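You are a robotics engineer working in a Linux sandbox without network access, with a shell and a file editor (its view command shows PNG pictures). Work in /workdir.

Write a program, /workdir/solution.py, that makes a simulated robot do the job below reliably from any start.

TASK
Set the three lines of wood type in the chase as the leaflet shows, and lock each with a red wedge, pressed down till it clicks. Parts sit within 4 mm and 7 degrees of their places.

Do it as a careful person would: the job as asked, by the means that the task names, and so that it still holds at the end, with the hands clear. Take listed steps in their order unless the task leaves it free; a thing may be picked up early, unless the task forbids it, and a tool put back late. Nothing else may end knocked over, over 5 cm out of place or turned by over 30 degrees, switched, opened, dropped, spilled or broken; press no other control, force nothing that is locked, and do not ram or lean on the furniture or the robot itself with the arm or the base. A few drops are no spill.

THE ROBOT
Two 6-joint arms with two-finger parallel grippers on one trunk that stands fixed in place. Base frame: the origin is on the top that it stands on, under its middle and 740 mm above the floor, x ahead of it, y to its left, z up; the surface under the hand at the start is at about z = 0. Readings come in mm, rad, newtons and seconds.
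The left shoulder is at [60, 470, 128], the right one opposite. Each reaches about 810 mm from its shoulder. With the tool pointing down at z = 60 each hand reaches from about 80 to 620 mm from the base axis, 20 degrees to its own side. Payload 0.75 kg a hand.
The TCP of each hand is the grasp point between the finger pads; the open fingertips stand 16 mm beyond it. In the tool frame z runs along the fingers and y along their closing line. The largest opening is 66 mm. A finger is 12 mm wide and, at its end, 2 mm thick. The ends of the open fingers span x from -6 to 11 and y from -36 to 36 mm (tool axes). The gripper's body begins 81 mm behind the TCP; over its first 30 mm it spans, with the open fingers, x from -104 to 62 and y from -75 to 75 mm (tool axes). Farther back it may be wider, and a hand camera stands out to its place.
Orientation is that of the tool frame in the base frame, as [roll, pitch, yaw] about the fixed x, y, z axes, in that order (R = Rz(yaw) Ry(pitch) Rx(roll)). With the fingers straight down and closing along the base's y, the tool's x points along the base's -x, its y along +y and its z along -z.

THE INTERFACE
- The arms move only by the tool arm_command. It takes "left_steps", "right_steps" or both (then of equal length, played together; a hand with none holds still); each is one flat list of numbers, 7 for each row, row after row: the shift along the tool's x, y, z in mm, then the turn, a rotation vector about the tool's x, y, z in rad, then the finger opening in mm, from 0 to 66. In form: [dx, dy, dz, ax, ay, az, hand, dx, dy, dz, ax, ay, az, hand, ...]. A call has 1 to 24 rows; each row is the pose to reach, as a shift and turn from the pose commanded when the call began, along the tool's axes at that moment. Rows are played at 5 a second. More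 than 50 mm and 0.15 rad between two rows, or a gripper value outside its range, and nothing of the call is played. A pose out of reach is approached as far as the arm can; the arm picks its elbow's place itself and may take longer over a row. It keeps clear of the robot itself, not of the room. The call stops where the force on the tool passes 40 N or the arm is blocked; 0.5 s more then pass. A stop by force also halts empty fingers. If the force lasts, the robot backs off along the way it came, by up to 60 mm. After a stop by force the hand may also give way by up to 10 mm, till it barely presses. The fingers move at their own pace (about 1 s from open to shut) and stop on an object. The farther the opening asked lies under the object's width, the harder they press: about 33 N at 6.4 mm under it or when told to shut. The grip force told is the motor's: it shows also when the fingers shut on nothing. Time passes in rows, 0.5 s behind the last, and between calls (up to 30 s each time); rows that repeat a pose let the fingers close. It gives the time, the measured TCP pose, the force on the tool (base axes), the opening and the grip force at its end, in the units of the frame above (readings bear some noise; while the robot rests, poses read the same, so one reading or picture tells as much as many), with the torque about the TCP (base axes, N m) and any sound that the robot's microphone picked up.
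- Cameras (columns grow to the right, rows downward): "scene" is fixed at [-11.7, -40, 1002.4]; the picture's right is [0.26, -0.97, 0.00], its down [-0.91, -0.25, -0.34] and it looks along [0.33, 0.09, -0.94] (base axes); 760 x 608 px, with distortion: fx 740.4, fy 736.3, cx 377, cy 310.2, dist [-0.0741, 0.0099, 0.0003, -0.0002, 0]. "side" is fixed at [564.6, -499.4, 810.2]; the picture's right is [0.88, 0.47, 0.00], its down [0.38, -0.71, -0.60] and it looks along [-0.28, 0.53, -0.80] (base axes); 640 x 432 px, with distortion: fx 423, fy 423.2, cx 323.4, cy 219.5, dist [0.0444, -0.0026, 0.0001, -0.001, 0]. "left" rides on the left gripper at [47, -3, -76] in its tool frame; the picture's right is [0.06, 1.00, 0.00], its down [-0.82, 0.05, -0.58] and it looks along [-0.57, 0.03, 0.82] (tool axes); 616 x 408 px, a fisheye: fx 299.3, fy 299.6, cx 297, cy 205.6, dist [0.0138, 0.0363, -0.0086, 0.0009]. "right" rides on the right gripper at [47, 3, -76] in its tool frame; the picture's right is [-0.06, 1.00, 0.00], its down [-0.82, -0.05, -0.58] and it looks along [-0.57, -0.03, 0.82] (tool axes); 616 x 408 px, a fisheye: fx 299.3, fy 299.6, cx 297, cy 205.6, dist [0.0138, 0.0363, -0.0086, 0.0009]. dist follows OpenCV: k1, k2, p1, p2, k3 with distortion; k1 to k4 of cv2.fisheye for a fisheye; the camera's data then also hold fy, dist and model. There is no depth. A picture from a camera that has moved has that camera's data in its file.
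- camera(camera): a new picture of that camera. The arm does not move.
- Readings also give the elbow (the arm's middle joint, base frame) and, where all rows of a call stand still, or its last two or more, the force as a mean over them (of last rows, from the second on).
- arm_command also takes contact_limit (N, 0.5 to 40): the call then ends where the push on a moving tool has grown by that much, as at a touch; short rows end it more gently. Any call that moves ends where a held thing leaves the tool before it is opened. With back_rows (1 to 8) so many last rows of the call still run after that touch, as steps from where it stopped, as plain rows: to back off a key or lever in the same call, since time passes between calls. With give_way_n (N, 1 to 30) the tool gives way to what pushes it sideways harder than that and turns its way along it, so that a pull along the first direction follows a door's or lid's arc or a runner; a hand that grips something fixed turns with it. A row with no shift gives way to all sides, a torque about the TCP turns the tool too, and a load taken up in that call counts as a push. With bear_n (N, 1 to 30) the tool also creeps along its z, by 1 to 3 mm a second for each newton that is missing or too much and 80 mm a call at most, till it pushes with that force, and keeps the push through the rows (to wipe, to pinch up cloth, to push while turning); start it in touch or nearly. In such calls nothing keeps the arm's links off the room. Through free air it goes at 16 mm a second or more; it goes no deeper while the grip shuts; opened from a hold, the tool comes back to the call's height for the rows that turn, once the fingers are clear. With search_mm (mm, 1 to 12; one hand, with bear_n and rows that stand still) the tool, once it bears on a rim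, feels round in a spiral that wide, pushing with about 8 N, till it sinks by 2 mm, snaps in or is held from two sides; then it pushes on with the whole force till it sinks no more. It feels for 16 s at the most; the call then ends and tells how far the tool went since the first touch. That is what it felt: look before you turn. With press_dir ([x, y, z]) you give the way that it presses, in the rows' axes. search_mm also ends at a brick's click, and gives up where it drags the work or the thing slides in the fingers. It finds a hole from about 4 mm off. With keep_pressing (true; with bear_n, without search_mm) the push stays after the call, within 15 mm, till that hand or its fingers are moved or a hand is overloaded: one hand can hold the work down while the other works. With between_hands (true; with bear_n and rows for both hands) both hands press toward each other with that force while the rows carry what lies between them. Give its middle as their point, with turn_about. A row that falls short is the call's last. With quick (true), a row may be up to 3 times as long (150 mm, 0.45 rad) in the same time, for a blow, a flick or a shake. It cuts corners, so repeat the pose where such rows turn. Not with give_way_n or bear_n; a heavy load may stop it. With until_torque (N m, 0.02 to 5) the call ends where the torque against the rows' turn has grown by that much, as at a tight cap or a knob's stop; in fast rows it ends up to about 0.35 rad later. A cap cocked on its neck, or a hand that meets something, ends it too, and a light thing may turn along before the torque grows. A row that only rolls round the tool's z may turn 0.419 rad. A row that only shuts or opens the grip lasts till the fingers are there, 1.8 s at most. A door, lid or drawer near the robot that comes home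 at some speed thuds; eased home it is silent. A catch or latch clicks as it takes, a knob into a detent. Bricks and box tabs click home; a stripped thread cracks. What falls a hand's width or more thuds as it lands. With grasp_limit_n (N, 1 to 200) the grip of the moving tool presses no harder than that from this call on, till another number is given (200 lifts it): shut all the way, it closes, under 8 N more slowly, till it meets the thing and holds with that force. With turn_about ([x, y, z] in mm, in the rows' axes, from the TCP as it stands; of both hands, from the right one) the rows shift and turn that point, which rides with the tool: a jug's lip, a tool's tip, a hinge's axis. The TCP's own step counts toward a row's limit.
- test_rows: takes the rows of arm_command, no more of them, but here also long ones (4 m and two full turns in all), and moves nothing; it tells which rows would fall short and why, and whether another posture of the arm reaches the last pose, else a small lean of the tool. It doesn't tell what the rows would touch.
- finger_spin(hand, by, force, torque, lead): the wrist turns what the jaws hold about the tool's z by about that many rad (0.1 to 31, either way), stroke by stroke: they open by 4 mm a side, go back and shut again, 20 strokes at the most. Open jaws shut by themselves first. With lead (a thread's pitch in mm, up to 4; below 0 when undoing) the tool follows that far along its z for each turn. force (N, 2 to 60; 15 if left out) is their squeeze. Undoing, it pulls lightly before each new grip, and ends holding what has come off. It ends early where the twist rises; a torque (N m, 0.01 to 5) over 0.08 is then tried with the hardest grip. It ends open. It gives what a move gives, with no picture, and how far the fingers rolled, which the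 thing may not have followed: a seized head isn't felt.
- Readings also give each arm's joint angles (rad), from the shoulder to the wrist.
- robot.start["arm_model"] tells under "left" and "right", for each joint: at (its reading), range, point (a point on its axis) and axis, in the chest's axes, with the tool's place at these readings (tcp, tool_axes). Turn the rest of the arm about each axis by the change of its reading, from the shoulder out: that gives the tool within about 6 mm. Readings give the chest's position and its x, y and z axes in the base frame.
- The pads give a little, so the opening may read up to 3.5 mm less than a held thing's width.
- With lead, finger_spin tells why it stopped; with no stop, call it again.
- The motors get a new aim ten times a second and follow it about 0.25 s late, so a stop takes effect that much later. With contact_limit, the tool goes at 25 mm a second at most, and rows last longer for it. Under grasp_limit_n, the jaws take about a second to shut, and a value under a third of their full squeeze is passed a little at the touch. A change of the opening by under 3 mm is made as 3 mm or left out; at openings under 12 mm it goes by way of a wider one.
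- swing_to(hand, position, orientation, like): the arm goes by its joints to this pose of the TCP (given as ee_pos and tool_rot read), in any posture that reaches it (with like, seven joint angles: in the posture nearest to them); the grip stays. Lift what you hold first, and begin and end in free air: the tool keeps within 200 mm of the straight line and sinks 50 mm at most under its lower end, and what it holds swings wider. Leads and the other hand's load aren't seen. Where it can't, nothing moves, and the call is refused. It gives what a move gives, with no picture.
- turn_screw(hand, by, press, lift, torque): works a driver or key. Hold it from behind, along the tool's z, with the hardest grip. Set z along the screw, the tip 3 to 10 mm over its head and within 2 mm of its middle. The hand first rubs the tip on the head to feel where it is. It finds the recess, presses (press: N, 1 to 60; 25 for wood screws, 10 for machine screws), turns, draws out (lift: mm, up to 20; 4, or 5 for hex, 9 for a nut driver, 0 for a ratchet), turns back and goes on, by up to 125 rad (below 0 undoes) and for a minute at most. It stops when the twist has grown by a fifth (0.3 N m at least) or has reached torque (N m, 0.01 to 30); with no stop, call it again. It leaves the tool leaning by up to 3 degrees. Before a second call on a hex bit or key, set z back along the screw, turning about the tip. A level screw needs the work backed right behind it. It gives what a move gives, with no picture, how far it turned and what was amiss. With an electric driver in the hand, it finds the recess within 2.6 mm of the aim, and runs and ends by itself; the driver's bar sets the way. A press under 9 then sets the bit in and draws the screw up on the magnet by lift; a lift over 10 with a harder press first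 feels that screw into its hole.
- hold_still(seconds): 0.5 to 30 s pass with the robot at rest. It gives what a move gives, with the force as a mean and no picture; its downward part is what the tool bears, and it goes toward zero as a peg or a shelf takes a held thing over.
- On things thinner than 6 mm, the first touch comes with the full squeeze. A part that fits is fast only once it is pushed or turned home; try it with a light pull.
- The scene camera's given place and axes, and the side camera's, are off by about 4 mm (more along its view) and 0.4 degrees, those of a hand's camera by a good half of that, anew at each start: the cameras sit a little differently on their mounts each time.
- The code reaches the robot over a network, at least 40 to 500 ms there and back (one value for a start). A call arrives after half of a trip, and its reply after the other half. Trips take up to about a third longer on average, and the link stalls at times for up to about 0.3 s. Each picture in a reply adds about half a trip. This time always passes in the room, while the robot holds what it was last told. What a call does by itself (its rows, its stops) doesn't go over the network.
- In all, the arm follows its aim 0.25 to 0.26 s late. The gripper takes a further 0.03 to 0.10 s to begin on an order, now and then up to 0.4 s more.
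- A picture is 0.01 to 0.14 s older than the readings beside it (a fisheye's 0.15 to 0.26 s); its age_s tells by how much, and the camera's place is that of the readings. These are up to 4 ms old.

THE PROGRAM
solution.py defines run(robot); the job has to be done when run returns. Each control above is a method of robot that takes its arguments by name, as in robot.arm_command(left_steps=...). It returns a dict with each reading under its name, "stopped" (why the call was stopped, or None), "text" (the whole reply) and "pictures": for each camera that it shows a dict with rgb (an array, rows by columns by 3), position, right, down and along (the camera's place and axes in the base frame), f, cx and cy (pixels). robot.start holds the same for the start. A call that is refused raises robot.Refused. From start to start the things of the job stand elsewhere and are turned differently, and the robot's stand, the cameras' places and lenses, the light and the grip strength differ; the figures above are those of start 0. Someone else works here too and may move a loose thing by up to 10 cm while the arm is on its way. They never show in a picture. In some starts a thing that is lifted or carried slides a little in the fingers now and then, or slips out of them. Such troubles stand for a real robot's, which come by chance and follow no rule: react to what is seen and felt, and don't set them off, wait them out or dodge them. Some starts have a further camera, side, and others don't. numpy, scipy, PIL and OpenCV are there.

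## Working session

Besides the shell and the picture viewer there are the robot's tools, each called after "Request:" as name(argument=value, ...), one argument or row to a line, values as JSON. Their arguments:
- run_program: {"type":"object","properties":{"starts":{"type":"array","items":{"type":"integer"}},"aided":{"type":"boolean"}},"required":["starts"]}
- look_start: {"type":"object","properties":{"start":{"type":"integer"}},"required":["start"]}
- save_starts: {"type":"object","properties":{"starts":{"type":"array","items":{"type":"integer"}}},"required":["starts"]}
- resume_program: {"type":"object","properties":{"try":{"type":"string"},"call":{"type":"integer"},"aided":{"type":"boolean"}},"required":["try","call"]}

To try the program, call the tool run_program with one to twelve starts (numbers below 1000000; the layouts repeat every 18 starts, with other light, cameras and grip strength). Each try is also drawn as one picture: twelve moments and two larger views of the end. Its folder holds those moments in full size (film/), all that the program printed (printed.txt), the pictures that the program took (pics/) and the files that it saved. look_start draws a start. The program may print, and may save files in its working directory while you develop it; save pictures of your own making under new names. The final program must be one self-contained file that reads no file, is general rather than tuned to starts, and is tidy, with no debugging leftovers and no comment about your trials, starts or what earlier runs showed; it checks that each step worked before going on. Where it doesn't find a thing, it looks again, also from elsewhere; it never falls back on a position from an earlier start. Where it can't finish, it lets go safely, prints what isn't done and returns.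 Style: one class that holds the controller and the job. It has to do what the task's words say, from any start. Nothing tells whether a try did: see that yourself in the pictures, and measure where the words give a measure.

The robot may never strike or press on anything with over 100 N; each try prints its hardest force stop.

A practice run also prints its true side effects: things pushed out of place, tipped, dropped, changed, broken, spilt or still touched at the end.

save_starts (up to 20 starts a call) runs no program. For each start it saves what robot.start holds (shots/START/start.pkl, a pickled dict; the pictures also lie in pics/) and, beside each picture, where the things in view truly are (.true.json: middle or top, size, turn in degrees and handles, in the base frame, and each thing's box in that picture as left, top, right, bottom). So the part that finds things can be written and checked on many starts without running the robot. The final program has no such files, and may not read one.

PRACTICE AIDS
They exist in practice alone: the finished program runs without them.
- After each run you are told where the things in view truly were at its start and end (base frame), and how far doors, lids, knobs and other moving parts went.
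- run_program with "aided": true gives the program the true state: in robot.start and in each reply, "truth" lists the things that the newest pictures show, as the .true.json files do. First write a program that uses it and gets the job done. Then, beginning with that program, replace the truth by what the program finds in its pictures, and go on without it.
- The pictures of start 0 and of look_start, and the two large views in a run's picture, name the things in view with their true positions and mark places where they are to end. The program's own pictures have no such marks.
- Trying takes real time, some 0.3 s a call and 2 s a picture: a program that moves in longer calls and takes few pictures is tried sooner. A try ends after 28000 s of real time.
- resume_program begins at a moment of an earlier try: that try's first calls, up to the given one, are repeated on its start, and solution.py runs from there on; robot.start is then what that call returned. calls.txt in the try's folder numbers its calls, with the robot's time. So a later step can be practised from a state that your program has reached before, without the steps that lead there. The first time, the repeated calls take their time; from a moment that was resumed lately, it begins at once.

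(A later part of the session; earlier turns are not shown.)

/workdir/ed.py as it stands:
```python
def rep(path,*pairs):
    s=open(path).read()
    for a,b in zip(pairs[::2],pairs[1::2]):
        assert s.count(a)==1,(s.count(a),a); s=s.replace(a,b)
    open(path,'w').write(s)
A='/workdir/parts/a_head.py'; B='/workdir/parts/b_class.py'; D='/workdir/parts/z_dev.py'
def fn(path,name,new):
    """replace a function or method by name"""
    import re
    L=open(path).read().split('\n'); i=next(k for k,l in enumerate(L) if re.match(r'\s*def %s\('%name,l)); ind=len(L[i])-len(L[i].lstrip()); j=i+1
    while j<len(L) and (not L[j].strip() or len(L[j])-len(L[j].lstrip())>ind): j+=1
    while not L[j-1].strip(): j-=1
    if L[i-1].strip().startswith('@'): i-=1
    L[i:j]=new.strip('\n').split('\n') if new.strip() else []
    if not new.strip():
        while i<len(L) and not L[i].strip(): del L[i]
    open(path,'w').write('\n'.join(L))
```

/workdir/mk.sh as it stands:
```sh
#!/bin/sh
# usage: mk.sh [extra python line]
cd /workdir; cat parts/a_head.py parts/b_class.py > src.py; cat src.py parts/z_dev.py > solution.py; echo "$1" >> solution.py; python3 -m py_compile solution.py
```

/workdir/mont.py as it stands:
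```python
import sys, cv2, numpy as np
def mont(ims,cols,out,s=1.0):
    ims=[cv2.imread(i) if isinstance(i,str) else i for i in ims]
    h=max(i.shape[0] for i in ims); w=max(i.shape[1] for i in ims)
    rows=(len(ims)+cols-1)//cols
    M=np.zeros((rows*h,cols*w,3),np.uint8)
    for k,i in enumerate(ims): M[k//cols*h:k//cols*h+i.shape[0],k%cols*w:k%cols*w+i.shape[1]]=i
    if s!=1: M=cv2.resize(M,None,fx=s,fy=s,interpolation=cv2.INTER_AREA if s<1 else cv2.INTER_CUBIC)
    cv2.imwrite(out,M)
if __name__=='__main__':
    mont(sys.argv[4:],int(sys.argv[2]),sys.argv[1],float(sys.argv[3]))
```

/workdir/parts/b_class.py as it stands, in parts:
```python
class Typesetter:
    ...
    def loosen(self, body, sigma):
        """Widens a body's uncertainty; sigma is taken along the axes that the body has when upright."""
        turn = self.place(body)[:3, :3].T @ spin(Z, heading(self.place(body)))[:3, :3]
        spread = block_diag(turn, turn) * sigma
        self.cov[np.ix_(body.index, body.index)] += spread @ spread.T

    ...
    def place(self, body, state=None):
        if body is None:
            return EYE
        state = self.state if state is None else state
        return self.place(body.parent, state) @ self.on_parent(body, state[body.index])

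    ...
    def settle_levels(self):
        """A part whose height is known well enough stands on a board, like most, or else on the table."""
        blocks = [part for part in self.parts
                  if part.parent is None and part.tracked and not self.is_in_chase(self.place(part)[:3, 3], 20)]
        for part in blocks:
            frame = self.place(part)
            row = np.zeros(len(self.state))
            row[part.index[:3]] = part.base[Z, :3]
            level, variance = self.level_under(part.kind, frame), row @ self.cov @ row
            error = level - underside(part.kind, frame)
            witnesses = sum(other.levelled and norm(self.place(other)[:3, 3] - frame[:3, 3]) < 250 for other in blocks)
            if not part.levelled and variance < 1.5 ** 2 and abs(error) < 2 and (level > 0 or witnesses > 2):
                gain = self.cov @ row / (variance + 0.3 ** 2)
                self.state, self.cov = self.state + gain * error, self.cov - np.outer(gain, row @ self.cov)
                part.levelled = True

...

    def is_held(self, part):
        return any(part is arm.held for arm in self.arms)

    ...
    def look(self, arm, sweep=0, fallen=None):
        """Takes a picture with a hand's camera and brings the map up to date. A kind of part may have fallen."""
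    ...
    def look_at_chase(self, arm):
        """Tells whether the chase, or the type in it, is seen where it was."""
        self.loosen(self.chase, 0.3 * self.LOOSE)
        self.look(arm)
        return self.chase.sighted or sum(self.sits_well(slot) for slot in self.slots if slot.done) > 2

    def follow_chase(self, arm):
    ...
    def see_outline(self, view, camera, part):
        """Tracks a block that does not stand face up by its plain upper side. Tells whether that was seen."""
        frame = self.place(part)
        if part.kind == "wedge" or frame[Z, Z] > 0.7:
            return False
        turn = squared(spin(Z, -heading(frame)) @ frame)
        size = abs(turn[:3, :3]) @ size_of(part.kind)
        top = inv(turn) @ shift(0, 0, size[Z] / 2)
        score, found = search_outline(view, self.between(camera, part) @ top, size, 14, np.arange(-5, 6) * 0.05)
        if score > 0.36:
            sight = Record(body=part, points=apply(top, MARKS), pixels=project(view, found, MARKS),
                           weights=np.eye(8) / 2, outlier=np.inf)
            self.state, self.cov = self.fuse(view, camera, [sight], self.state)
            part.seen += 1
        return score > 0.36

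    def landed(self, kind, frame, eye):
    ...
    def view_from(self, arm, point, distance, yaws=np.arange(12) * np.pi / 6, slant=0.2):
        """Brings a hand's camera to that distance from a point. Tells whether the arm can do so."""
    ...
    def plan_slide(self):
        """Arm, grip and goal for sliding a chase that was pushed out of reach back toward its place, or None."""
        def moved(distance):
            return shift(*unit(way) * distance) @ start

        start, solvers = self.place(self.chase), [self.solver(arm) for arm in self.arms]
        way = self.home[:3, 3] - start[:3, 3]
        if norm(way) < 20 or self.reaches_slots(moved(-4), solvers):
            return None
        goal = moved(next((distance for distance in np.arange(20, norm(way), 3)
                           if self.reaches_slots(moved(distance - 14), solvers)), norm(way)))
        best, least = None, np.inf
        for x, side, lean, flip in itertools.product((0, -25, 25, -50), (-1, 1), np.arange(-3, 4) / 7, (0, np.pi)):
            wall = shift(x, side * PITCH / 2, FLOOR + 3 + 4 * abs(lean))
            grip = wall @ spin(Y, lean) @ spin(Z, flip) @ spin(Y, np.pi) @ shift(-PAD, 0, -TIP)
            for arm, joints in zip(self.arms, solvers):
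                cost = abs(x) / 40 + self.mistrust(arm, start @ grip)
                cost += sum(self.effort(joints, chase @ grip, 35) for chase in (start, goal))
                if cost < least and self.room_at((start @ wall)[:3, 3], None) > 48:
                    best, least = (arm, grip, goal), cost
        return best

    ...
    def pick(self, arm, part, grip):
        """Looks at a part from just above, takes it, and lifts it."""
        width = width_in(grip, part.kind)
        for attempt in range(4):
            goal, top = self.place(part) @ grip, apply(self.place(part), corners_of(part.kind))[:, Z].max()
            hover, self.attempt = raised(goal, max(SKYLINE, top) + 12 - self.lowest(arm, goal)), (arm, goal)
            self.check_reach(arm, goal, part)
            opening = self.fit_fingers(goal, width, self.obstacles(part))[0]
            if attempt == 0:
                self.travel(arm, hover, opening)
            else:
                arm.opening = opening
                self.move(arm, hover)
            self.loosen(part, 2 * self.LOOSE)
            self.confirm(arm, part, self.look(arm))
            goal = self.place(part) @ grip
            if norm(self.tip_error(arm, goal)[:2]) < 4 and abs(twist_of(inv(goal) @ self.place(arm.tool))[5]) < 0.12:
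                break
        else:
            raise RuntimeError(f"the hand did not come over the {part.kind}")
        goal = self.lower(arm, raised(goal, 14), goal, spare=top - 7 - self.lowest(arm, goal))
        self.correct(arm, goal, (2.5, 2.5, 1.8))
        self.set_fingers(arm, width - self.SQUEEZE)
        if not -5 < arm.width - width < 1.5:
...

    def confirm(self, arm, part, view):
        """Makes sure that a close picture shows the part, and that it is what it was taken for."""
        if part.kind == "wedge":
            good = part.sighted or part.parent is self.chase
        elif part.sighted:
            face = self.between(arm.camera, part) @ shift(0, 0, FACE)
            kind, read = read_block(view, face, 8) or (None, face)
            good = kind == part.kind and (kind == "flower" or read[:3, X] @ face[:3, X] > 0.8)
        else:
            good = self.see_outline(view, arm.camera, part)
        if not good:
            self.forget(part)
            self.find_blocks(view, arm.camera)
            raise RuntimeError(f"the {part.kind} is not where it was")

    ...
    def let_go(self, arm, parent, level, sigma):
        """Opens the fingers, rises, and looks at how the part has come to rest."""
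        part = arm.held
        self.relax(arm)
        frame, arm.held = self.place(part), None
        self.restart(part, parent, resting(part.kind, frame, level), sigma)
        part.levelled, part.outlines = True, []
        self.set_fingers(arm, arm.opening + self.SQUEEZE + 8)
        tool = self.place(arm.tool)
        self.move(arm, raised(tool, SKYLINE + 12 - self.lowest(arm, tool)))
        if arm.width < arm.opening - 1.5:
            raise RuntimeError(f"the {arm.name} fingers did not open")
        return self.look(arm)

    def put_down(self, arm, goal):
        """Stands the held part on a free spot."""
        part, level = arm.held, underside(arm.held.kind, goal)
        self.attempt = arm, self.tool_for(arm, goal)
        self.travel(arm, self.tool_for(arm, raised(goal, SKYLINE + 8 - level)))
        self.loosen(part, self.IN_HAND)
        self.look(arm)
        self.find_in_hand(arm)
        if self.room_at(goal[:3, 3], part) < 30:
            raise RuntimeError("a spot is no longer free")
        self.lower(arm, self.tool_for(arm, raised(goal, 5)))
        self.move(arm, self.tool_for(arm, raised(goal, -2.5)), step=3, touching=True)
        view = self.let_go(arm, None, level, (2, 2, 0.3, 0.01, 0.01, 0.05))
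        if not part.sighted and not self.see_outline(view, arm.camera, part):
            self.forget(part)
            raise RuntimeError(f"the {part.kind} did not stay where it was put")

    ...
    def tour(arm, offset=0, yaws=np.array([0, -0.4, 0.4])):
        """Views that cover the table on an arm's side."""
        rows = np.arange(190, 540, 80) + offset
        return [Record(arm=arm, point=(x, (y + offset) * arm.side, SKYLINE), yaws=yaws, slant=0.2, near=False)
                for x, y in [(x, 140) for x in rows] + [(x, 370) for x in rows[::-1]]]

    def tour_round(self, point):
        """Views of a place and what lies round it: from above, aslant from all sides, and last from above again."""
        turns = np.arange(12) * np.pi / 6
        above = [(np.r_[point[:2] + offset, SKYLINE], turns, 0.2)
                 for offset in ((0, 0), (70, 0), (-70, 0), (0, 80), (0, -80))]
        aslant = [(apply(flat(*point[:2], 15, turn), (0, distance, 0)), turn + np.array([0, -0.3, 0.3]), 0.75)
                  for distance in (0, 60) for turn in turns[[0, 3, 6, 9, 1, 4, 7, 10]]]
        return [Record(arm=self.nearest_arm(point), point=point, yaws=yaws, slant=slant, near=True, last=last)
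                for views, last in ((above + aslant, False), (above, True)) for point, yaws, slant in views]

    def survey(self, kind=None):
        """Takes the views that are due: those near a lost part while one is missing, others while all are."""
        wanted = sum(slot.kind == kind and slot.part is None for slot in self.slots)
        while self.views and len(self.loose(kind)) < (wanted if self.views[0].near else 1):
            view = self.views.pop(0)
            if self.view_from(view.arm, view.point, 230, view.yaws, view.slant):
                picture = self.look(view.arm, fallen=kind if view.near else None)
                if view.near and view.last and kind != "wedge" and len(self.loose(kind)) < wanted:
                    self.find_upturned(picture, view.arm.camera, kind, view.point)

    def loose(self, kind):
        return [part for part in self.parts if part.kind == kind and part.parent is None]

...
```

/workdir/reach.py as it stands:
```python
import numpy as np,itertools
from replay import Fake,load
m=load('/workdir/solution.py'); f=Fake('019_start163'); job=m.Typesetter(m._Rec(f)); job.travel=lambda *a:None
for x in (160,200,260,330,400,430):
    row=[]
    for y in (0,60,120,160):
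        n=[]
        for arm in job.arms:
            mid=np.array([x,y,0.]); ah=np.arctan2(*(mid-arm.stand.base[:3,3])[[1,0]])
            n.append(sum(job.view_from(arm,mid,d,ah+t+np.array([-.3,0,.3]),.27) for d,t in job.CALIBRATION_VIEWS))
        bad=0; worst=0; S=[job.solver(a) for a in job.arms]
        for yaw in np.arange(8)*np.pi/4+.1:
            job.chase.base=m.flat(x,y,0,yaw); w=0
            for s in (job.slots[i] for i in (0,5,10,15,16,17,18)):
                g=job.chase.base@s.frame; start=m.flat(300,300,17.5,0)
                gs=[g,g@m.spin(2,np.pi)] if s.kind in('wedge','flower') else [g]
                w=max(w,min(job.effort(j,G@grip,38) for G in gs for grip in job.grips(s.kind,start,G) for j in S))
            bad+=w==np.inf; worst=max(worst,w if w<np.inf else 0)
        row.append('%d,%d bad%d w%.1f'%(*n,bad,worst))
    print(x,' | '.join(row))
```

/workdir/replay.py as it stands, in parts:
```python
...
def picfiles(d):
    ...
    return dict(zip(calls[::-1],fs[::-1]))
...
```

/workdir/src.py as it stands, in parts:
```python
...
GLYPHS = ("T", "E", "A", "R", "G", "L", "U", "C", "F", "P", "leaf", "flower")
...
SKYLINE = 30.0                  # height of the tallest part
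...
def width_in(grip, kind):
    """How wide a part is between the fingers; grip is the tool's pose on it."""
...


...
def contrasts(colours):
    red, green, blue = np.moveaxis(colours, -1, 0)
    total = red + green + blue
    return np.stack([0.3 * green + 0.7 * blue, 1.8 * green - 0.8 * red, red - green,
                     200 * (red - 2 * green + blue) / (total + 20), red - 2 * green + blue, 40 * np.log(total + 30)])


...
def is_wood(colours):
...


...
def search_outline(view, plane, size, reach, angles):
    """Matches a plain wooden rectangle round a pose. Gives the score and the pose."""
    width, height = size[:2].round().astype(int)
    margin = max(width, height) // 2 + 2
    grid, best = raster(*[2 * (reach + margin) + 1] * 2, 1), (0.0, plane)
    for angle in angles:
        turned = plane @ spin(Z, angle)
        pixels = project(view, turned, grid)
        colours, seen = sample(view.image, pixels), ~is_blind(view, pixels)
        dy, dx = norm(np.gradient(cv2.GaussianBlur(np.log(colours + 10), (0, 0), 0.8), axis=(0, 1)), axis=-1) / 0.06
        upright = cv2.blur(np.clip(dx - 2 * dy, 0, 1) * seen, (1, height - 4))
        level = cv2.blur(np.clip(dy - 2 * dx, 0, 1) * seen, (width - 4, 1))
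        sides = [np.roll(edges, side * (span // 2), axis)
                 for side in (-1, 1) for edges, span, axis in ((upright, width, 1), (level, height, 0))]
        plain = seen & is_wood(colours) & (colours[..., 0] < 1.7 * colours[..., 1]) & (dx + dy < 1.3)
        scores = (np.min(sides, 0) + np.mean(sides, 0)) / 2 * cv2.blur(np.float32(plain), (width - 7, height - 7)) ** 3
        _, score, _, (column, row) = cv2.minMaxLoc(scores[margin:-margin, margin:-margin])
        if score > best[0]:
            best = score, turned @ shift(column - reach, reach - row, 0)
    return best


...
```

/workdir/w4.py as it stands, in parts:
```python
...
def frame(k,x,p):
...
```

```bash
cd /workdir && for r in 161 152; do echo "== $r"; sed -n '/ slide /,/placed/p' runs/023_start$r/dev.txt | grep -E "slid|move T|XX|!!" | cut -c1-135 | head -20; done
```

```text
== 161
[78 178s]   slide left [310.6  43.4] [210.6  28.4] [ -3.  -24.6  24. ] 0
[85 195s]     move T err [12.9  7.1  0.5] F [10.8 -3.7 -0.5] w 17.8
[86 197s]     move T err [13.2  7.9  0.4] F [ 6.6 10.1  1.9] w 18.1
[91 206s]   slid [221.8  28.4] 174.6 True
[103 234s]     move T err [-0.1  0.1 -1.4] F [0.1 0.4 4.1] w 28.9
[104 235s]     move T err [-1.6  0.  -0.2] F [  3.6 -10.   -1.9] w 28.9
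== 152
[79 175s]   slide left [261.1  40. ] [161.1  25. ] [  5.2 -24.6  24. ] 8
[88 195s]     move T err [  8.3 -18.2   1.2] F [11.8 -5.5 -0.7] w 17.8
[89 198s]     move T err [  6.4 -14.3   1.5] F [10.5 -3.3  2.3] w 17.8
[94 206s]   slid [158.5  25.6] 79.9 True
[94 206s]   slide left [158.5  25.6] [222.   39.5] [  5.2 -24.6  24. ] 8
[99 219s]     move T err [-9.7 15.8  0.2] F [-10.2   3.4   2.3] w 17.8
[100 222s]     move T err [-12.   16.5   0.2] F [-13.3   3.    5.1] w 17.8
[105 229s]   slid [220.   36.6] 78.8 True
[117 255s]     move T err [-0.7 -0.6 -0.7] F [ 0.4 -1.   2.6] w 29.0
[118 256s]     move T err [ 1.6 -0.6 -0.9] F [ 0.8 -9.2 -2.1] w 29.0
```

```bash
cd /workdir && sed -i 's/moved(distance - 14)/moved(distance - 25)/; s/np.arange(20, norm(way), 3)/np.arange(25, norm(way), 5)/' parts/b_class.py && ./mk.sh "DEV.faults={4:'drop',11:'drop'}" && python3 reach.py
```

```text
160 7,7 bad6 w1.4 | 7,7 bad6 w1.4 | 4,7 bad4 w1.4 | 2,7 bad2 w1.6
200 7,7 bad2 w4.6 | 7,7 bad1 w3.2 | 4,7 bad2 w0.9 | 2,7 bad0 w0.7
260 7,7 bad0 w0.4 | 7,7 bad0 w0.4 | 3,7 bad0 w0.3 | 2,7 bad0 w0.2
330 7,7 bad0 w0.2 | 6,7 bad0 w0.1 | 3,7 bad0 w0.0 | 3,7 bad0 w0.0
400 7,7 bad0 w0.8 | 5,7 bad0 w0.7 | 3,7 bad0 w0.7 | 1,7 bad0 w0.7
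430 7,7 bad0 w2.1 | 3,7 bad2 w1.3 | 2,7 bad0 w1.4 | 1,7 bad0 w1.4
```

Request:
run_program(
  starts=[157,160,150,164],
  aided=true,
)

```text
start 157: the program ran to its end; ended at 3195 s after 1115 calls; force stops 0; side effects: none; picture: runs/024_start157/film.png
truly, at the start (base frame, mm): type chase middle [306.0, 34.0, 7.0], turned 54.0 degrees; letter t block middle [434.0, -198.0, 18.0], turned -97.0 degrees; letter e block middle [414.0, 398.0, 18.0], turned 85.0 degrees; letter a block middle [364.0, -193.0, 18.0], turned -98.0 degrees; letter r block middle [464.0, 188.0, 18.0], turned 87.0 degrees; leaf ornament middle [288.0, 380.0, 18.0], turned -5.0 degrees; flower ornament middle [347.0, -282.0, 18.0], turned -132.0 degrees; letter g block middle [431.0, 325.0, 18.0], turned -92.0 degrees; letter l block middle [324.0, 248.0, 18.0], turned 36.0 degrees; letter u block middle [318.0, -200.0, 18.0], turned -14.0 degrees; letter e block middle [432.0, -242.0, 18.0], turned 179.0 degrees; letter c block middle [434.0, -309.0, 18.0], turned -84.0 degrees; letter r block middle [283.0, -252.0, 18.0], turned -62.0 degrees; letter e block middle [285.0, 314.0, 18.0], turned 163.0 degrees; letter a block middle [378.0, 204.0, 18.0], turned -176.0 degrees; letter t block middle [386.0, 278.0, 18.0], turned 82.0 degrees
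truly, at the end (base frame, mm): type chase middle [306.0, 34.0, 7.0], turned 54.0 degrees; letter t block middle [331.0, -14.0, 17.0], turned 53.0 degrees; letter e block middle [290.0, 98.0, 17.0], turned 54.0 degrees; letter a block middle [344.0, 4.0, 17.0], turned 54.0 degrees; letter r block middle [371.0, 39.0, 17.0], turned 54.0 degrees; leaf ornament middle [245.0, 35.0, 17.0], turned 54.0 degrees; flower ornament middle [337.0, 77.0, 17.0], turned -126.0 degrees; letter g block middle [318.0, 50.0, 17.0], turned 54.0 degrees; letter l block middle [305.0, 32.0, 17.0], turned 54.0 degrees; letter u block middle [291.0, 14.0, 17.0], turned 54.0 degrees; letter e block middle [358.0, 21.0, 17.0], turned 54.0 degrees; letter c block middle [384.0, 57.0, 17.0], turned 54.0 degrees; letter r block middle [265.0, 62.0, 17.0], turned 54.0 degrees; letter e block middle [279.0, -4.0, 17.0], turned 54.0 degrees; letter a block middle [278.0, 80.0, 17.0], turned 54.0 degrees; letter t block middle [304.0, 115.0, 17.0], turned 54.0 degrees
Stopped: the E did not stay where it was put
Not done: the E of line 3.
Not done: the wedge of line 1.
Not done: the wedge of line 2.
Not done: the wedge of line 3.
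[1115 3194s] END done 15 cpu 536 troubles 20

start 160: the program ran to its end; ended at 4838 s after 1618 calls; force stops 0; side effects: none; picture: runs/024_start160/film.png
truly, at the start (base frame, mm): type chase middle [263.0, 36.0, 7.0], turned -78.0 degrees; letter t block middle [359.0, -316.0, 18.0], turned 69.0 degrees; letter e block middle [374.0, 267.0, 18.0], turned -88.0 degrees; letter a block middle [292.0, -302.0, 18.0], turned 76.0 degrees; letter r block middle [499.0, 325.0, 12.0], turned 178.0 degrees; leaf ornament middle [288.0, 380.0, 18.0], turned -5.0 degrees; flower ornament middle [359.0, -255.0, 18.0], turned 9.0 degrees; letter g block middle [368.0, 360.0, 18.0], turned 88.0 degrees; letter l block middle [290.0, 285.0, 18.0], turned 95.0 degrees; letter u block middle [409.0, -126.0, 18.0], turned 133.0 degrees; letter e block middle [368.0, -204.0, 18.0], turned 146.0 degrees; letter c block middle [301.0, -230.0, 18.0], turned -6.0 degrees; letter r block middle [267.0, -168.0, 18.0], turned 12.0 degrees; letter e block middle [363.0, 211.0, 18.0], turned -99.0 degrees; letter a block middle [431.0, 267.0, 18.0], turned -99.0 degrees; letter t block middle [317.0, 206.0, 18.0], turned 91.0 degrees
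truly, at the end (base frame, mm): type chase middle [263.0, 36.0, 7.0], turned -78.0 degrees; letter t block middle [324.0, -16.0, 17.0], turned -78.0 degrees; letter e block middle [374.0, 267.0, 18.0], turned -88.0 degrees; letter a block middle [292.0, -302.0, 18.0], turned 76.0 degrees; letter r block middle [499.0, 325.0, 12.0], turned 178.0 degrees; leaf ornament middle [288.0, 380.0, 18.0], turned -5.0 degrees; flower ornament middle [359.0, -255.0, 18.0], turned 9.0 degrees; letter g block middle [368.0, 360.0, 18.0], turned 88.0 degrees; letter l block middle [290.0, 285.0, 18.0], turned 95.0 degrees; letter u block middle [409.0, -126.0, 18.0], turned 133.0 degrees; letter e block middle [319.0, 5.0, 17.0], turned -78.0 degrees; letter c block middle [301.0, -230.0, 18.0], turned -6.0 degrees; letter r block middle [271.0, -6.0, 19.0], turned -22.0 degrees; letter e block middle [363.0, 211.0, 18.0], turned -99.0 degrees; letter a block middle [316.0, 27.0, 17.0], turned -78.0 degrees; letter t block middle [317.0, 206.0, 18.0], turned 91.0 degrees
Stopped: the R is not where it was
Not done: the R of line 1.
Not done: the leaf of line 1.
Not done: the flower of line 2.
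Not done: the G of line 2.
Not done: the L of line 2.
Not done: the U of line 2.
Not done: the E of line 2.
Not done: the C of line 3.
Not done: the R of line 3.
Not done: the E of line 3.
Not done: the A of line 3.
Not done: the T of line 3.
Not done: the E of line 3.
Not done: the wedge of line 1.
Not done: the wedge of line 2.
Not done: the wedge of line 3.
[1618 4838s] END done 3 cpu 813 troubles 20

start 150: the program ran to its end; ended at 1886 s after 837 calls; force stops 0; side effects: none; picture: runs/024_start150/film.png
truly, at the start (base frame, mm): type chase middle [261.0, 68.0, 7.0], turned 179.0 degrees; letter t block middle [434.0, -207.0, 18.0], turned -40.0 degrees; letter e block middle [437.0, 379.0, 18.0], turned -90.0 degrees; letter a block middle [298.0, -186.0, 18.0], turned -129.0 degrees; letter r block middle [345.0, 389.0, 18.0], turned 74.0 degrees; leaf ornament middle [288.0, 380.0, 18.0], turned -5.0 degrees; flower ornament middle [329.0, -252.0, 18.0], turned 112.0 degrees; letter g block middle [332.0, 267.0, 18.0], turned 142.0 degrees; letter l block middle [281.0, 265.0, 18.0], turned -90.0 degrees; letter u block middle [463.0, -141.0, 18.0], turned -160.0 degrees; letter e block middle [415.0, -154.0, 18.0], turned -121.0 degrees; letter c block middle [364.0, -328.0, 18.0], turned 99.0 degrees; letter r block middle [256.0, -138.0, 18.0], turned -161.0 degrees; letter e block middle [363.0, 211.0, 18.0], turned -99.0 degrees; letter a block middle [431.0, 267.0, 18.0], turned -99.0 degrees; letter t block middle [283.0, 200.0, 18.0], turned -148.0 degrees
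truly, at the end (base frame, mm): type chase middle [261.0, 68.0, 7.0], turned 179.0 degrees; letter t block middle [196.0, 19.0, 17.0], turned 179.0 degrees; letter e block middle [307.0, 67.0, 17.0], turned 179.0 degrees; letter a block middle [240.0, 19.0, 17.0], turned 179.0 degrees; letter r block middle [262.0, 19.0, 17.0], turned 179.0 degrees; leaf ornament middle [295.0, 19.0, 17.0], turned 179.0 degrees; flower ornament middle [208.0, 69.0, 17.0], turned 179.0 degrees; letter g block middle [241.0, 69.0, 17.0], turned 179.0 degrees; letter l block middle [263.0, 68.0, 17.0], turned 179.0 degrees; letter u block middle [285.0, 68.0, 17.0], turned 179.0 degrees; letter e block middle [218.0, 19.0, 17.0], turned 179.0 degrees; letter c block middle [198.0, 118.0, 17.0], turned 179.0 degrees; letter r block middle [220.0, 118.0, 17.0], turned 179.0 degrees; letter e block middle [308.0, 117.0, 17.0], turned 179.0 degrees; letter a block middle [264.0, 118.0, 17.0], turned 179.0 degrees; letter t block middle [286.0, 117.0, 17.0], turned 179.0 degrees
[837 1886s] END done 19 cpu 216 troubles 5

start 164: the program ran to its end; ended at 1666 s after 658 calls; force stops 0; side effects: none; picture: runs/024_start164/film.png
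truly, at the start (base frame, mm): type chase middle [311.0, 33.0, 7.0], turned 94.0 degrees; letter t block middle [421.0, -188.0, 18.0], turned -94.0 degrees; letter e block middle [422.0, 380.0, 18.0], turned -172.0 degrees; letter a block middle [319.0, -307.0, 18.0], turned -87.0 degrees; letter r block middle [368.0, 370.0, 18.0], turned -138.0 degrees; leaf ornament middle [288.0, 380.0, 18.0], turned -5.0 degrees; flower ornament middle [368.0, -222.0, 18.0], turned 66.0 degrees; letter g block middle [369.0, 202.0, 18.0], turned -162.0 degrees; letter l block middle [281.0, 265.0, 18.0], turned -90.0 degrees; letter u block middle [416.0, -129.0, 18.0], turned -90.0 degrees; letter e block middle [378.0, -287.0, 18.0], turned -53.0 degrees; letter c block middle [427.0, -298.0, 18.0], turned -81.0 degrees; letter r block middle [271.0, -136.0, 18.0], turned -83.0 degrees; letter e block middle [226.0, 159.0, 12.0], turned -116.0 degrees; letter a block middle [458.0, 260.0, 18.0], turned -47.0 degrees; letter t block middle [369.0, 271.0, 18.0], turned -88.0 degrees
truly, at the end (base frame, mm): type chase middle [311.0, 33.0, 7.0], turned 94.0 degrees; letter t block middle [421.0, -188.0, 18.0], turned -94.0 degrees; letter e block middle [259.0, 72.0, 17.0], turned 94.0 degrees; letter a block middle [260.0, 50.0, 17.0], turned 94.0 degrees; letter r block middle [567.0, 410.0, 12.0], turned -11.0 degrees; leaf ornament middle [264.0, -6.0, 17.0], turned 94.0 degrees; flower ornament middle [307.0, 86.0, 17.0], turned 94.0 degrees; letter g block middle [309.0, 53.0, 17.0], turned 94.0 degrees; letter l block middle [311.0, 31.0, 17.0], turned 94.0 degrees; letter u block middle [313.0, 9.0, 17.0], turned 94.0 degrees; letter e block middle [315.0, -13.0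, 17.0], turned 94.0 degrees; letter c block middle [356.0, 100.0, 17.0], turned 94.0 degrees; letter r block middle [262.0, 28.0, 17.0], turned 94.0 degrees; letter e block middle [226.0, 159.0, 12.0], turned -116.0 degrees; letter a block middle [458.0, 260.0, 18.0], turned -47.0 degrees; letter t block middle [257.0, 94.0, 17.0], turned 94.0 degrees
Stopped: no R was found
Not done: the R of line 3.
Not done: the E of line 3.
Not done: the A of line 3.
Not done: the T of line 3.
Not done: the E of line 3.
Not done: the wedge of line 1.
Not done: the wedge of line 2.
Not done: the wedge of line 3.
[658 1666s] END done 11 cpu 224 troubles 3
```

```bash
cd /workdir && for r in 157 160 164 150; do echo "== $r"; grep -E "FAULT|XX|lost|fallen|outline|follow_chase|slid " runs/024_start$r/dev.txt | cut -c1-120 | head -24; done
```

```text
== 157
[135 326s]   FAULT drop R
[136 330s]    XX swing the R slipped out of the fingers
[136 330s]   lost [470. 188.  71.]
[149 372s]   fallen R [422.3 189.8  18. ] [ 0. -1. -0.] R [433.5 190.6  16. ]
[268 633s]   FAULT drop E
[269 638s]    XX swing the E slipped out of the fingers
[269 638s]   lost [ 447. -184.  111.]
[334 854s]   outline E True [488.5 -85.1  14.6] [-0.  0. -1.] 44
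[458 1152s]   outline E False [488.4 -85.3  14.6] [-0.  0. -1.] 44
[458 1152s]    XX pick the E is not where it was
[458 1152s]   lost [488. -85.  15.]
[492 1256s]   outline E True [490.4 -86.3  14.7] [ 0. -0. -1.] 42
[494 1264s]   outline E False [490.4 -86.3  14.7] [ 0. -0. -1.] 42
[494 1264s]    XX pick the E is not where it was
[494 1264s]   lost [490. -86.  15.]
[529 1368s]   outline E True [489.7 -87.2  14.7] [ 0. -0. -1.] 42
[531 1376s]   outline E False [489.7 -87.2  14.7] [ 0. -0. -1.] 42
[531 1376s]    XX pick the E is not where it was
[531 1376s]   lost [490. -87.  15.]
[565 1483s]   outline E True [490.3 -86.8  14.7] [ 0. -0. -1.] 42
[567 1491s]   outline E False [490.3 -86.8  14.7] [ 0. -0. -1.] 42
[567 1491s]    XX pick the E is not where it was
[567 1491s]   lost [490. -87.  15.]
[601 1597s]   outline E True [490.2 -86.8  14.5] [-0.  0. -1.] 42
== 160
[142 296s]   FAULT drop R
[144 303s]    XX swing the R slipped out of the fingers
[144 303s]   lost [316.  27.  77.]
[214 530s]   outline R True [266.   -5.1  26.6] [-0. -0. -1.] 156
[218 544s]   outline R False [266.   -5.1  26.6] [ 0. -0. -1.] 156
[218 544s]    XX pick the R is not where it was
[218 544s]   lost [266.  -5.  27.]
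[292 773s]   outline R True [266.   -6.5  26.3] [ 0. -0. -1.] 160
[295 784s]   outline R False [266.   -6.5  26.3] [ 0. -0. -1.] 160
[295 784s]    XX pick the R is not where it was
[295 784s]   lost [266.  -7.  26.]
[371 1018s]   outline R True [266.6  -6.5  26.5] [ 0.  0. -1.] 160
[373 1024s]   outline R False [266.6  -6.5  26.5] [ 0.  0. -1.] 160
[373 1024s]    XX pick the R is not where it was
[373 1024s]   lost [267.  -7.  26.]
[449 1251s]   outline R True [266.7  -6.9  26.4] [-0. -0. -1.] 158
[452 1262s]   outline R False [266.7  -6.9  26.4] [-0. -0. -1.] 158
[452 1262s]    XX pick the R is not where it was
[452 1262s]   lost [267.  -7.  26.]
[527 1485s]   outline R True [266.3  -6.4  26.5] [ 0.  0. -1.] 158
[529 1491s]   outline R False [266.3  -6.4  26.5] [ 0.  0. -1.] 158
[529 1491s]    XX pick the R is not where it was
[529 1491s]   lost [266.  -6.  26.]
[604 1719s]   outline R True [266.6  -6.8  26.5] [-0. -0. -1.] 158
== 164
[140 310s]   FAULT drop R
[141 314s]    XX swing the R slipped out of the fingers
[141 314s]   lost [375. 325.  73.]
[335 788s]   FAULT drop E
[337 795s]    XX swing the E slipped out of the fingers
[337 795s]   lost [314. -94.  87.]
[404 999s]   outline E True [300.6 -20.3  26.5] [-0.  0. -1.] 94
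[406 1007s]   outline E False [300.6 -20.3  26.5] [-0.  0. -1.] 94
[406 1007s]    XX pick the E is not where it was
[406 1007s]   lost [301. -20.  26.]
== 150
[136 281s]   FAULT drop R
[137 285s]    XX swing the R slipped out of the fingers
[137 285s]   lost [ 258. -139.   71.]
[203 479s]   outline R True [ 134.9 -157.7   14.5] [-0.  0. -1.] 168
[319 700s]   FAULT drop E
[321 706s]    XX swing the E slipped out of the fingers
[321 706s]   lost [341. 129.  71.]
[377 879s]   outline E True [374.6 149.9  14.6] [-0.  0. -1.] 6
[436 1002s]   outline R True [ 135.7 -157.2   12.3] [-0.  0. -1.] 166
[449 1028s]   outline R True [ 280.6 -146.8   17.2] [ 1. -0.  0.] -90
[452 1040s]   outline R False [ 280.6 -146.8   17.2] [ 1. -0.  0.] -90
[452 1040s]    XX pick the R is not where it was
[452 1040s]   lost [ 281. -147.   17.]
[515 1225s]   outline R True [ 280.7 -147.6   14.5] [ 0. -0. -1.] 94
[519 1237s]   outline R True [ 281.3 -146.4   17.4] [ 0. -0. -1.] 94
[532 1261s]   outline R True [ 279.7 -150.9   17.1] [ 1. -0.  0.] -88
[537 1276s]   outline R True [ 279.2 -149.3   17.1] [ 1. -0.  0.] -93
[551 1301s]   outline R False [327.3 -54.8  11.6] [ 0. -0.  1.] 45
[551 1301s]    XX put_down the R did not stay where it was put
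[551 1301s]   lost [327. -55.  12.]
[555 1314s]   fallen R [326.5 -55.9  25.2] [-0.  0.  1.] R [327.4 -56.5   9.3]
[644 1482s]   outline E True [375.4 149.7  10.8] [ 0.  0. -1.] 8
[656 1503s]   outline E False [405.4 279.1  17.2] [-1. -0.  0.] 45
[656 1503s]    XX put_down the E did not stay where it was put
```

```bash
cd /workdir && python3 - <<'E'
import cv2,glob,numpy as np
from mont import mont
from replay import picfiles
ims=[]
for r,ids in (('157',(458,)),('160',(214,218,373)),('164',(404,406)),('150',(452,656,551))):
    F=picfiles(glob.glob(f'runs/024_start{r}')[0])
    for i in ids:
        im=cv2.imread(F[i])[:260,70:540].copy(); cv2.putText(im,f'{r} {i}',(5,20),0,.7,(0,255,255),2); ims.append(im)
mont(ims,3,'tmp/a.png')
E
```

```text
(no output)
```

View /workdir/tmp/a.png

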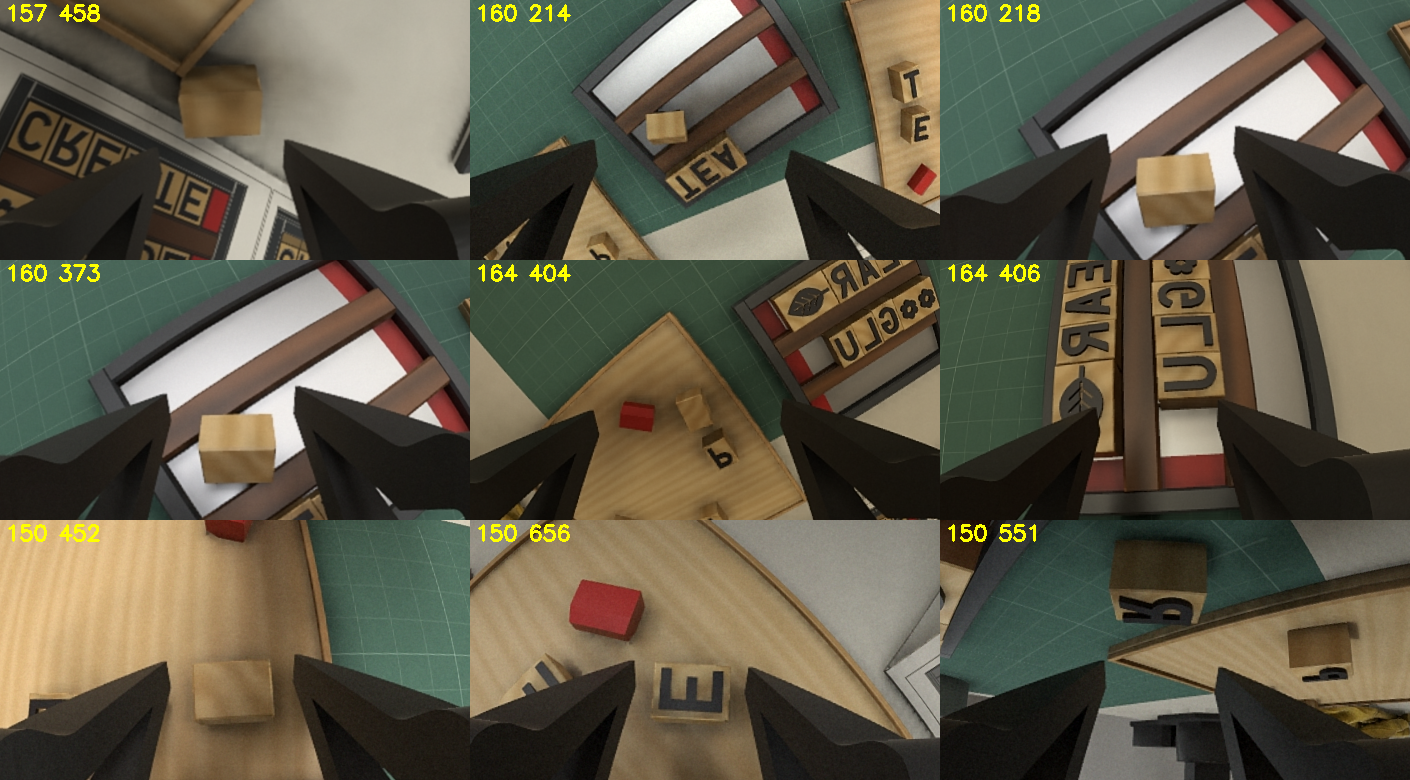

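```bash
cd /workdir && cat > tmp/e43.py <<'E'
from ed import *
rep(A,'''        plain = seen & is_wood(colours) & (colours[..., 0] < 1.7 * colours[..., 1]) & (dx + dy < 1.3)
''','''        red, green, blue = np.moveaxis(colours, -1, 0)
        plain = seen & (red > 1.42 * blue) & (red < 1.7 * green) & (dx + dy < 1.3)
''')
rep(B,'''        frame = self.place(part)
        if part.kind == "wedge" or frame[Z, Z] > 0.7:
            return False
        turn =''','''        frame = self.place(part)
        turn =''',
'''            part.seen += 1
        return score > 0.36
''','''        return score > 0.36
''',
'''            good = self.see_outline(view, arm.camera, part)
''','''            good = self.has_fallen(part) and self.see_outline(view, arm.camera, part)
            part.seen += good
''',
'''        return self.look(arm)

    def put_down''','''        self.look(arm)

    def put_down''',
'''        view = self.let_go(arm, None, level, (2, 2, 0.3, 0.01, 0.01, 0.05))
        if not part.sighted and not self.see_outline(view, arm.camera, part):
''','''        self.let_go(arm, None, level, (2, 2, 0.3, 0.01, 0.01, 0.05))
        if not part.sighted and not self.has_fallen(part):
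''',
'''        width = width_in(grip, part.kind)
        for attempt in range(4):
''','''        width, fallen = width_in(grip, part.kind), self.has_fallen(part)
        if fallen and self.view_from(arm, self.place(part)[:3, 3], 175):    # the leaning hand would not see it well
            self.confirm(arm, part)
        for attempt in range(4):
''',
'''            self.loosen(part, 2 * self.LOOSE)
            self.confirm(arm, part, self.look(arm))
''','''            if not fallen:
                self.confirm(arm, part)
''',
'''    def confirm(self, arm, part, view):
        """Makes sure that a close picture shows the part, and that it is what it was taken for."""
''','''    def confirm(self, arm, part):
        """Makes sure that a close picture shows the part, and that it is what it was taken for."""
        self.loosen(part, 2 * self.LOOSE)
        view = self.look(arm)
''',
'''    def is_held(self, part):''','''    def has_fallen(self, part):
        return part.kind != "wedge" and self.place(part)[Z, Z] < 0.7

    def is_held(self, part):''',
'''        return [Record(arm=arm, point=(x, (y + offset) * arm.side, SKYLINE), yaws=yaws, slant=0.2, near=False)
                for x, y in [(x, 140) for x in rows] + [(x, 370) for x in rows[::-1]]]
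''','''        points = [(x, 140 + offset) for x in rows] + [(x, 370 + offset) for x in rows[::-1]]
        return [Record(arm=arm, point=(x, y * arm.side, SKYLINE), yaws=yaws, slant=0.2, near=False, blank=True)
                for x, y in points]
''',
'''near=True, last=last)
                for views, last in''','''near=True, blank=blank)
                for views, blank in''',
'''                if view.near and view.last and kind != "wedge" and len(self.loose(kind)) < wanted:
''','''                if view.blank and kind in GLYPHS and is_due(view):
''',
'''        wanted = sum(slot.kind == kind and slot.part is None for slot in self.slots)
        while self.views and len(self.loose(kind)) < (wanted if self.views[0].near else 1):
''','''        def is_due(view):
            return len(self.loose(kind)) < (wanted if view.near else 1)

        wanted = sum(slot.kind == kind and slot.part is None for slot in self.slots)
        while self.views and is_due(self.views[0]):
''')
E
PYTHONPATH=. python3 tmp/e43.py && ./mk.sh "DEV.faults={4:'drop',11:'drop'}" && awk 'length>120' src.py; sed -n '/def pick/,/def confirm/p' parts/b_class.py
```

```text
    def pick(self, arm, part, grip):
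        """Looks at a part from just above, takes it, and lifts it."""
        width, fallen = width_in(grip, part.kind), self.has_fallen(part)
        if fallen and self.view_from(arm, self.place(part)[:3, 3], 175):    # the leaning hand would not see it well
            self.confirm(arm, part)
        for attempt in range(4):
            goal, top = self.place(part) @ grip, apply(self.place(part), corners_of(part.kind))[:, Z].max()
            hover, self.attempt = raised(goal, max(SKYLINE, top) + 12 - self.lowest(arm, goal)), (arm, goal)
            self.check_reach(arm, goal, part)
            opening = self.fit_fingers(goal, width, self.obstacles(part))[0]
            if attempt == 0:
                self.travel(arm, hover, opening)
            else:
                arm.opening = opening
                self.move(arm, hover)
            if not fallen:
                self.confirm(arm, part)
            goal = self.place(part) @ grip
            if norm(self.tip_error(arm, goal)[:2]) < 4 and abs(twist_of(inv(goal) @ self.place(arm.tool))[5]) < 0.12:
                break
        else:
            raise RuntimeError(f"the hand did not come over the {part.kind}")
        goal = self.lower(arm, raised(goal, 14), goal, spare=top - 7 - self.lowest(arm, goal))
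        self.correct(arm, goal, (2.5, 2.5, 1.8))
        self.set_fingers(arm, width - self.SQUEEZE)
        if not -5 < arm.width - width < 1.5:
            self.set_fingers(arm, opening)
            self.loosen(part, 5 * self.LOOSE)
            raise RuntimeError(f"the fingers missed the {part.kind}")
        start, held = self.place(part), self.between(arm.tool, part)
        square = Rotation.align_vectors([(0, 1, 0)], [held[:3, :3] @ grip[:3, Y]])[0].as_matrix()
        self.restart(part, arm.tool, self.place(arm.tool) @ pose(square @ held[:3, :3], held[:3, 3] * (1, 0, 1)),
                     self.IN_HAND)
        arm.held, arm.source = part, start

    def confirm(self, arm, part):
```

Request:
run_program(
  starts=[157,160,164,158],
  aided=true,
)

```text
start 157: the program ran to its end; ended at 1274 s after 543 calls; force stops 0; side effects: none; picture: runs/025_start157/film.png
truly, at the start (base frame, mm): type chase middle [306.0, 34.0, 7.0], turned 54.0 degrees; letter t block middle [434.0, -198.0, 18.0], turned -97.0 degrees; letter e block middle [414.0, 398.0, 18.0], turned 85.0 degrees; letter a block middle [364.0, -193.0, 18.0], turned -98.0 degrees; letter r block middle [464.0, 188.0, 18.0], turned 87.0 degrees; leaf ornament middle [288.0, 380.0, 18.0], turned -5.0 degrees; flower ornament middle [347.0, -282.0, 18.0], turned -132.0 degrees; letter g block middle [431.0, 325.0, 18.0], turned -92.0 degrees; letter l block middle [324.0, 248.0, 18.0], turned 36.0 degrees; letter u block middle [318.0, -200.0, 18.0], turned -14.0 degrees; letter e block middle [432.0, -242.0, 18.0], turned 179.0 degrees; letter c block middle [434.0, -309.0, 18.0], turned -84.0 degrees; letter r block middle [283.0, -252.0, 18.0], turned -62.0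 degrees; letter e block middle [285.0, 314.0, 18.0], turned 163.0 degrees; letter a block middle [378.0, 204.0, 18.0], turned -176.0 degrees; letter t block middle [386.0, 278.0, 18.0], turned 82.0 degrees
truly, at the end (base frame, mm): type chase middle [306.0, 34.0, 7.0], turned 54.0 degrees; letter t block middle [331.0, -14.0, 17.0], turned 54.0 degrees; letter e block middle [278.0, -3.0, 17.0], turned 54.0 degrees; letter a block middle [344.0, 4.0, 17.0], turned 54.0 degrees; letter r block middle [371.0, 39.0, 17.0], turned 54.0 degrees; leaf ornament middle [246.0, 35.0, 17.0], turned 54.0 degrees; flower ornament middle [337.0, 77.0, 17.0], turned -126.0 degrees; letter g block middle [317.0, 50.0, 17.0], turned 54.0 degrees; letter l block middle [305.0, 33.0, 17.0], turned 54.0 degrees; letter u block middle [292.0, 15.0, 17.0], turned 54.0 degrees; letter e block middle [357.0, 21.0, 17.0], turned 54.0 degrees; letter c block middle [384.0, 56.0, 17.0], turned 54.0 degrees; letter r block middle [265.0, 62.0, 17.0], turned 54.0 degrees; letter e block middle [291.0, 98.0, 17.0], turned 54.0 degrees; letter a block middle [278.0, 80.0, 17.0], turned 54.0 degrees; letter t block middle [304.0, 115.0, 17.0], turned 54.0 degrees
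[543 1274s] END done 19 cpu 82 troubles 2

start 160: the program ran to its end; ended at 1292 s after 596 calls; force stops 0; side effects: none; picture: runs/025_start160/film.png
truly, at the start (base frame, mm): type chase middle [263.0, 36.0, 7.0], turned -78.0 degrees; letter t block middle [359.0, -316.0, 18.0], turned 69.0 degrees; letter e block middle [374.0, 267.0, 18.0], turned -88.0 degrees; letter a block middle [292.0, -302.0, 18.0], turned 76.0 degrees; letter r block middle [499.0, 325.0, 12.0], turned 178.0 degrees; leaf ornament middle [288.0, 380.0, 18.0], turned -5.0 degrees; flower ornament middle [359.0, -255.0, 18.0], turned 9.0 degrees; letter g block middle [368.0, 360.0, 18.0], turned 88.0 degrees; letter l block middle [290.0, 285.0, 18.0], turned 95.0 degrees; letter u block middle [409.0, -126.0, 18.0], turned 133.0 degrees; letter e block middle [368.0, -204.0, 18.0], turned 146.0 degrees; letter c block middle [301.0, -230.0, 18.0], turned -6.0 degrees; letter r block middle [267.0, -168.0, 18.0], turned 12.0 degrees; letter e block middle [363.0, 211.0, 18.0], turned -99.0 degrees; letter a block middle [431.0, 267.0, 18.0], turned -99.0 degrees; letter t block middle [317.0, 206.0, 18.0], turned 91.0 degrees
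truly, at the end (base frame, mm): type chase middle [263.0, 36.0, 7.0], turned -78.0 degrees; letter t block middle [324.0, -17.0, 17.0], turned -78.0 degrees; letter e block middle [253.0, 82.0, 17.0], turned -78.0 degrees; letter a block middle [214.0, 28.0, 17.0], turned -78.0 degrees; letter r block middle [312.0, 48.0, 17.0], turned -78.0 degrees; leaf ornament middle [305.0, 81.0, 17.0], turned -78.0 degrees; flower ornament middle [274.0, -15.0, 17.0], turned -78.0 degrees; letter g block middle [267.0, 17.0, 17.0], turned -78.0 degrees; letter l block middle [263.0, 38.0, 17.0], turned -78.0 degrees; letter u block middle [258.0, 60.0, 17.0], turned -78.0 degrees; letter e block middle [319.0, 5.0, 17.0], turned -78.0 degrees; letter c block middle [227.0, -37.0, 17.0], turned -78.0 degrees; letter r block middle [223.0, -15.0, 17.0], turned -78.0 degrees; letter e block middle [206.0, 72.0, 17.0], turned -78.0 degrees; letter a block middle [316.0, 27.0, 17.0], turned -78.0 degrees; letter t block middle [210.0, 50.0, 17.0], turned -78.0 degrees
[596 1292s] END done 19 cpu 123 troubles 3

start 164: the program ran to its end; ended at 1744 s after 739 calls; force stops 0; side effects: none; picture: runs/025_start164/film.png
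truly, at the start (base frame, mm): type chase middle [311.0, 33.0, 7.0], turned 94.0 degrees; letter t block middle [421.0, -188.0, 18.0], turned -94.0 degrees; letter e block middle [422.0, 380.0, 18.0], turned -172.0 degrees; letter a block middle [319.0, -307.0, 18.0], turned -87.0 degrees; letter r block middle [368.0, 370.0, 18.0], turned -138.0 degrees; leaf ornament middle [288.0, 380.0, 18.0], turned -5.0 degrees; flower ornament middle [368.0, -222.0, 18.0], turned 66.0 degrees; letter g block middle [369.0, 202.0, 18.0], turned -162.0 degrees; letter l block middle [281.0, 265.0, 18.0], turned -90.0 degrees; letter u block middle [416.0, -129.0, 18.0], turned -90.0 degrees; letter e block middle [378.0, -287.0, 18.0], turned -53.0 degrees; letter c block middle [427.0, -298.0, 18.0], turned -81.0 degrees; letter r block middle [271.0, -136.0, 18.0], turned -83.0 degrees; letter e block middle [226.0, 159.0, 12.0], turned -116.0 degrees; letter a block middle [458.0, 260.0, 18.0], turned -47.0 degrees; letter t block middle [369.0, 271.0, 18.0], turned -88.0 degrees
truly, at the end (base frame, mm): type chase middle [311.0, 33.0, 7.0], turned 94.0 degrees; letter t block middle [362.0, 13.0, 17.0], turned 94.0 degrees; letter e block middle [259.0, 72.0, 17.0], turned 94.0 degrees; letter a block middle [260.0, 50.0, 17.0], turned 94.0 degrees; letter r block middle [357.0, 79.0, 17.0], turned 94.0 degrees; leaf ornament middle [265.0, -6.0, 17.0], turned 94.0 degrees; flower ornament middle [308.0, 86.0, 17.0], turned -86.0 degrees; letter g block middle [309.0, 53.0, 17.0], turned 94.0 degrees; letter l block middle [311.0, 31.0, 17.0], turned 94.0 degrees; letter u block middle [313.0, 9.0, 17.0], turned 94.0 degrees; letter e block middle [315.0, -13.0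, 17.0], turned 94.0 degrees; letter c block middle [356.0, 101.0, 17.0], turned 94.0 degrees; letter r block middle [262.0, 27.0, 17.0], turned 94.0 degrees; letter e block middle [359.0, 57.0, 17.0], turned 94.0 degrees; letter a block middle [361.0, 35.0, 17.0], turned 94.0 degrees; letter t block middle [258.0, 94.0, 17.0], turned 94.0 degrees
[739 1744s] END done 19 cpu 179 troubles 2

start 158: the program ran to its end; ended at 1200 s after 569 calls; force stops 0; side effects: none; picture: runs/025_start158/film.png
truly, at the start (base frame, mm): type chase middle [338.0, -63.0, 7.0], turned 70.0 degrees; letter t block middle [299.0, -352.0, 18.0], turned 124.0 degrees; letter e block middle [457.0, 286.0, 18.0], turned 78.0 degrees; letter a block middle [395.0, -293.0, 18.0], turned 157.0 degrees; letter r block middle [364.0, 281.0, 18.0], turned -82.0 degrees; leaf ornament middle [288.0, 280.0, 18.0], turned -5.0 degrees; flower ornament middle [359.0, -355.0, 18.0], turned 9.0 degrees; letter g block middle [329.0, 143.0, 18.0], turned 34.0 degrees; letter l block middle [440.0, 220.0, 18.0], turned 151.0 degrees; letter u block middle [433.0, -239.0, 18.0], turned -93.0 degrees; letter e block middle [456.0, -299.0, 18.0], turned 44.0 degrees; letter c block middle [258.0, -417.0, 18.0], turned -2.0 degrees; letter r block middle [258.0, -224.0, 18.0], turned 162.0 degrees; letter e block middle [277.0, 91.0, 18.0], turned 82.0 degrees; letter a block middle [423.0, 123.0, 18.0], turned 104.0 degrees; letter t block middle [334.0, 93.0, 18.0], turned 23.0 degrees
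truly, at the end (base frame, mm): type chase middle [338.0, -62.0, 7.0], turned 70.0 degrees; letter t block middle [377.0, -101.0, 17.0], turned 70.0 degrees; letter e block middle [306.0, -6.0, 17.0], turned 70.0 degrees; letter a block middle [299.0, -27.0, 17.0], turned 70.0 degrees; letter r block middle [291.0, -47.0, 17.0], turned 70.0 degrees; leaf ornament middle [280.0, -78.0, 17.0], turned 70.0 degrees; flower ornament middle [357.0, -12.0, 17.0], turned 70.0 degrees; letter g block middle [345.0, -43.0, 17.0], turned 70.0 degrees; letter l block middle [338.0, -64.0, 17.0], turned 70.0 degrees; letter u block middle [330.0, -85.0, 17.0], turned 70.0 degrees; letter e block middle [391.0, -59.0, 17.0], turned 70.0 degrees; letter c block middle [407.0, -18.0, 17.0], turned 70.0 degrees; letter r block middle [398.0, -39.0, 17.0], turned 70.0 degrees; letter e block middle [369.0, -122.0, 17.0], turned 70.0 degrees; letter a block middle [384.0, -80.0, 17.0], turned 70.0 degrees; letter t block middle [313.0, 15.0, 17.0], turned 70.0 degrees
[569 1200s] END done 19 cpu 80 troubles 2
```

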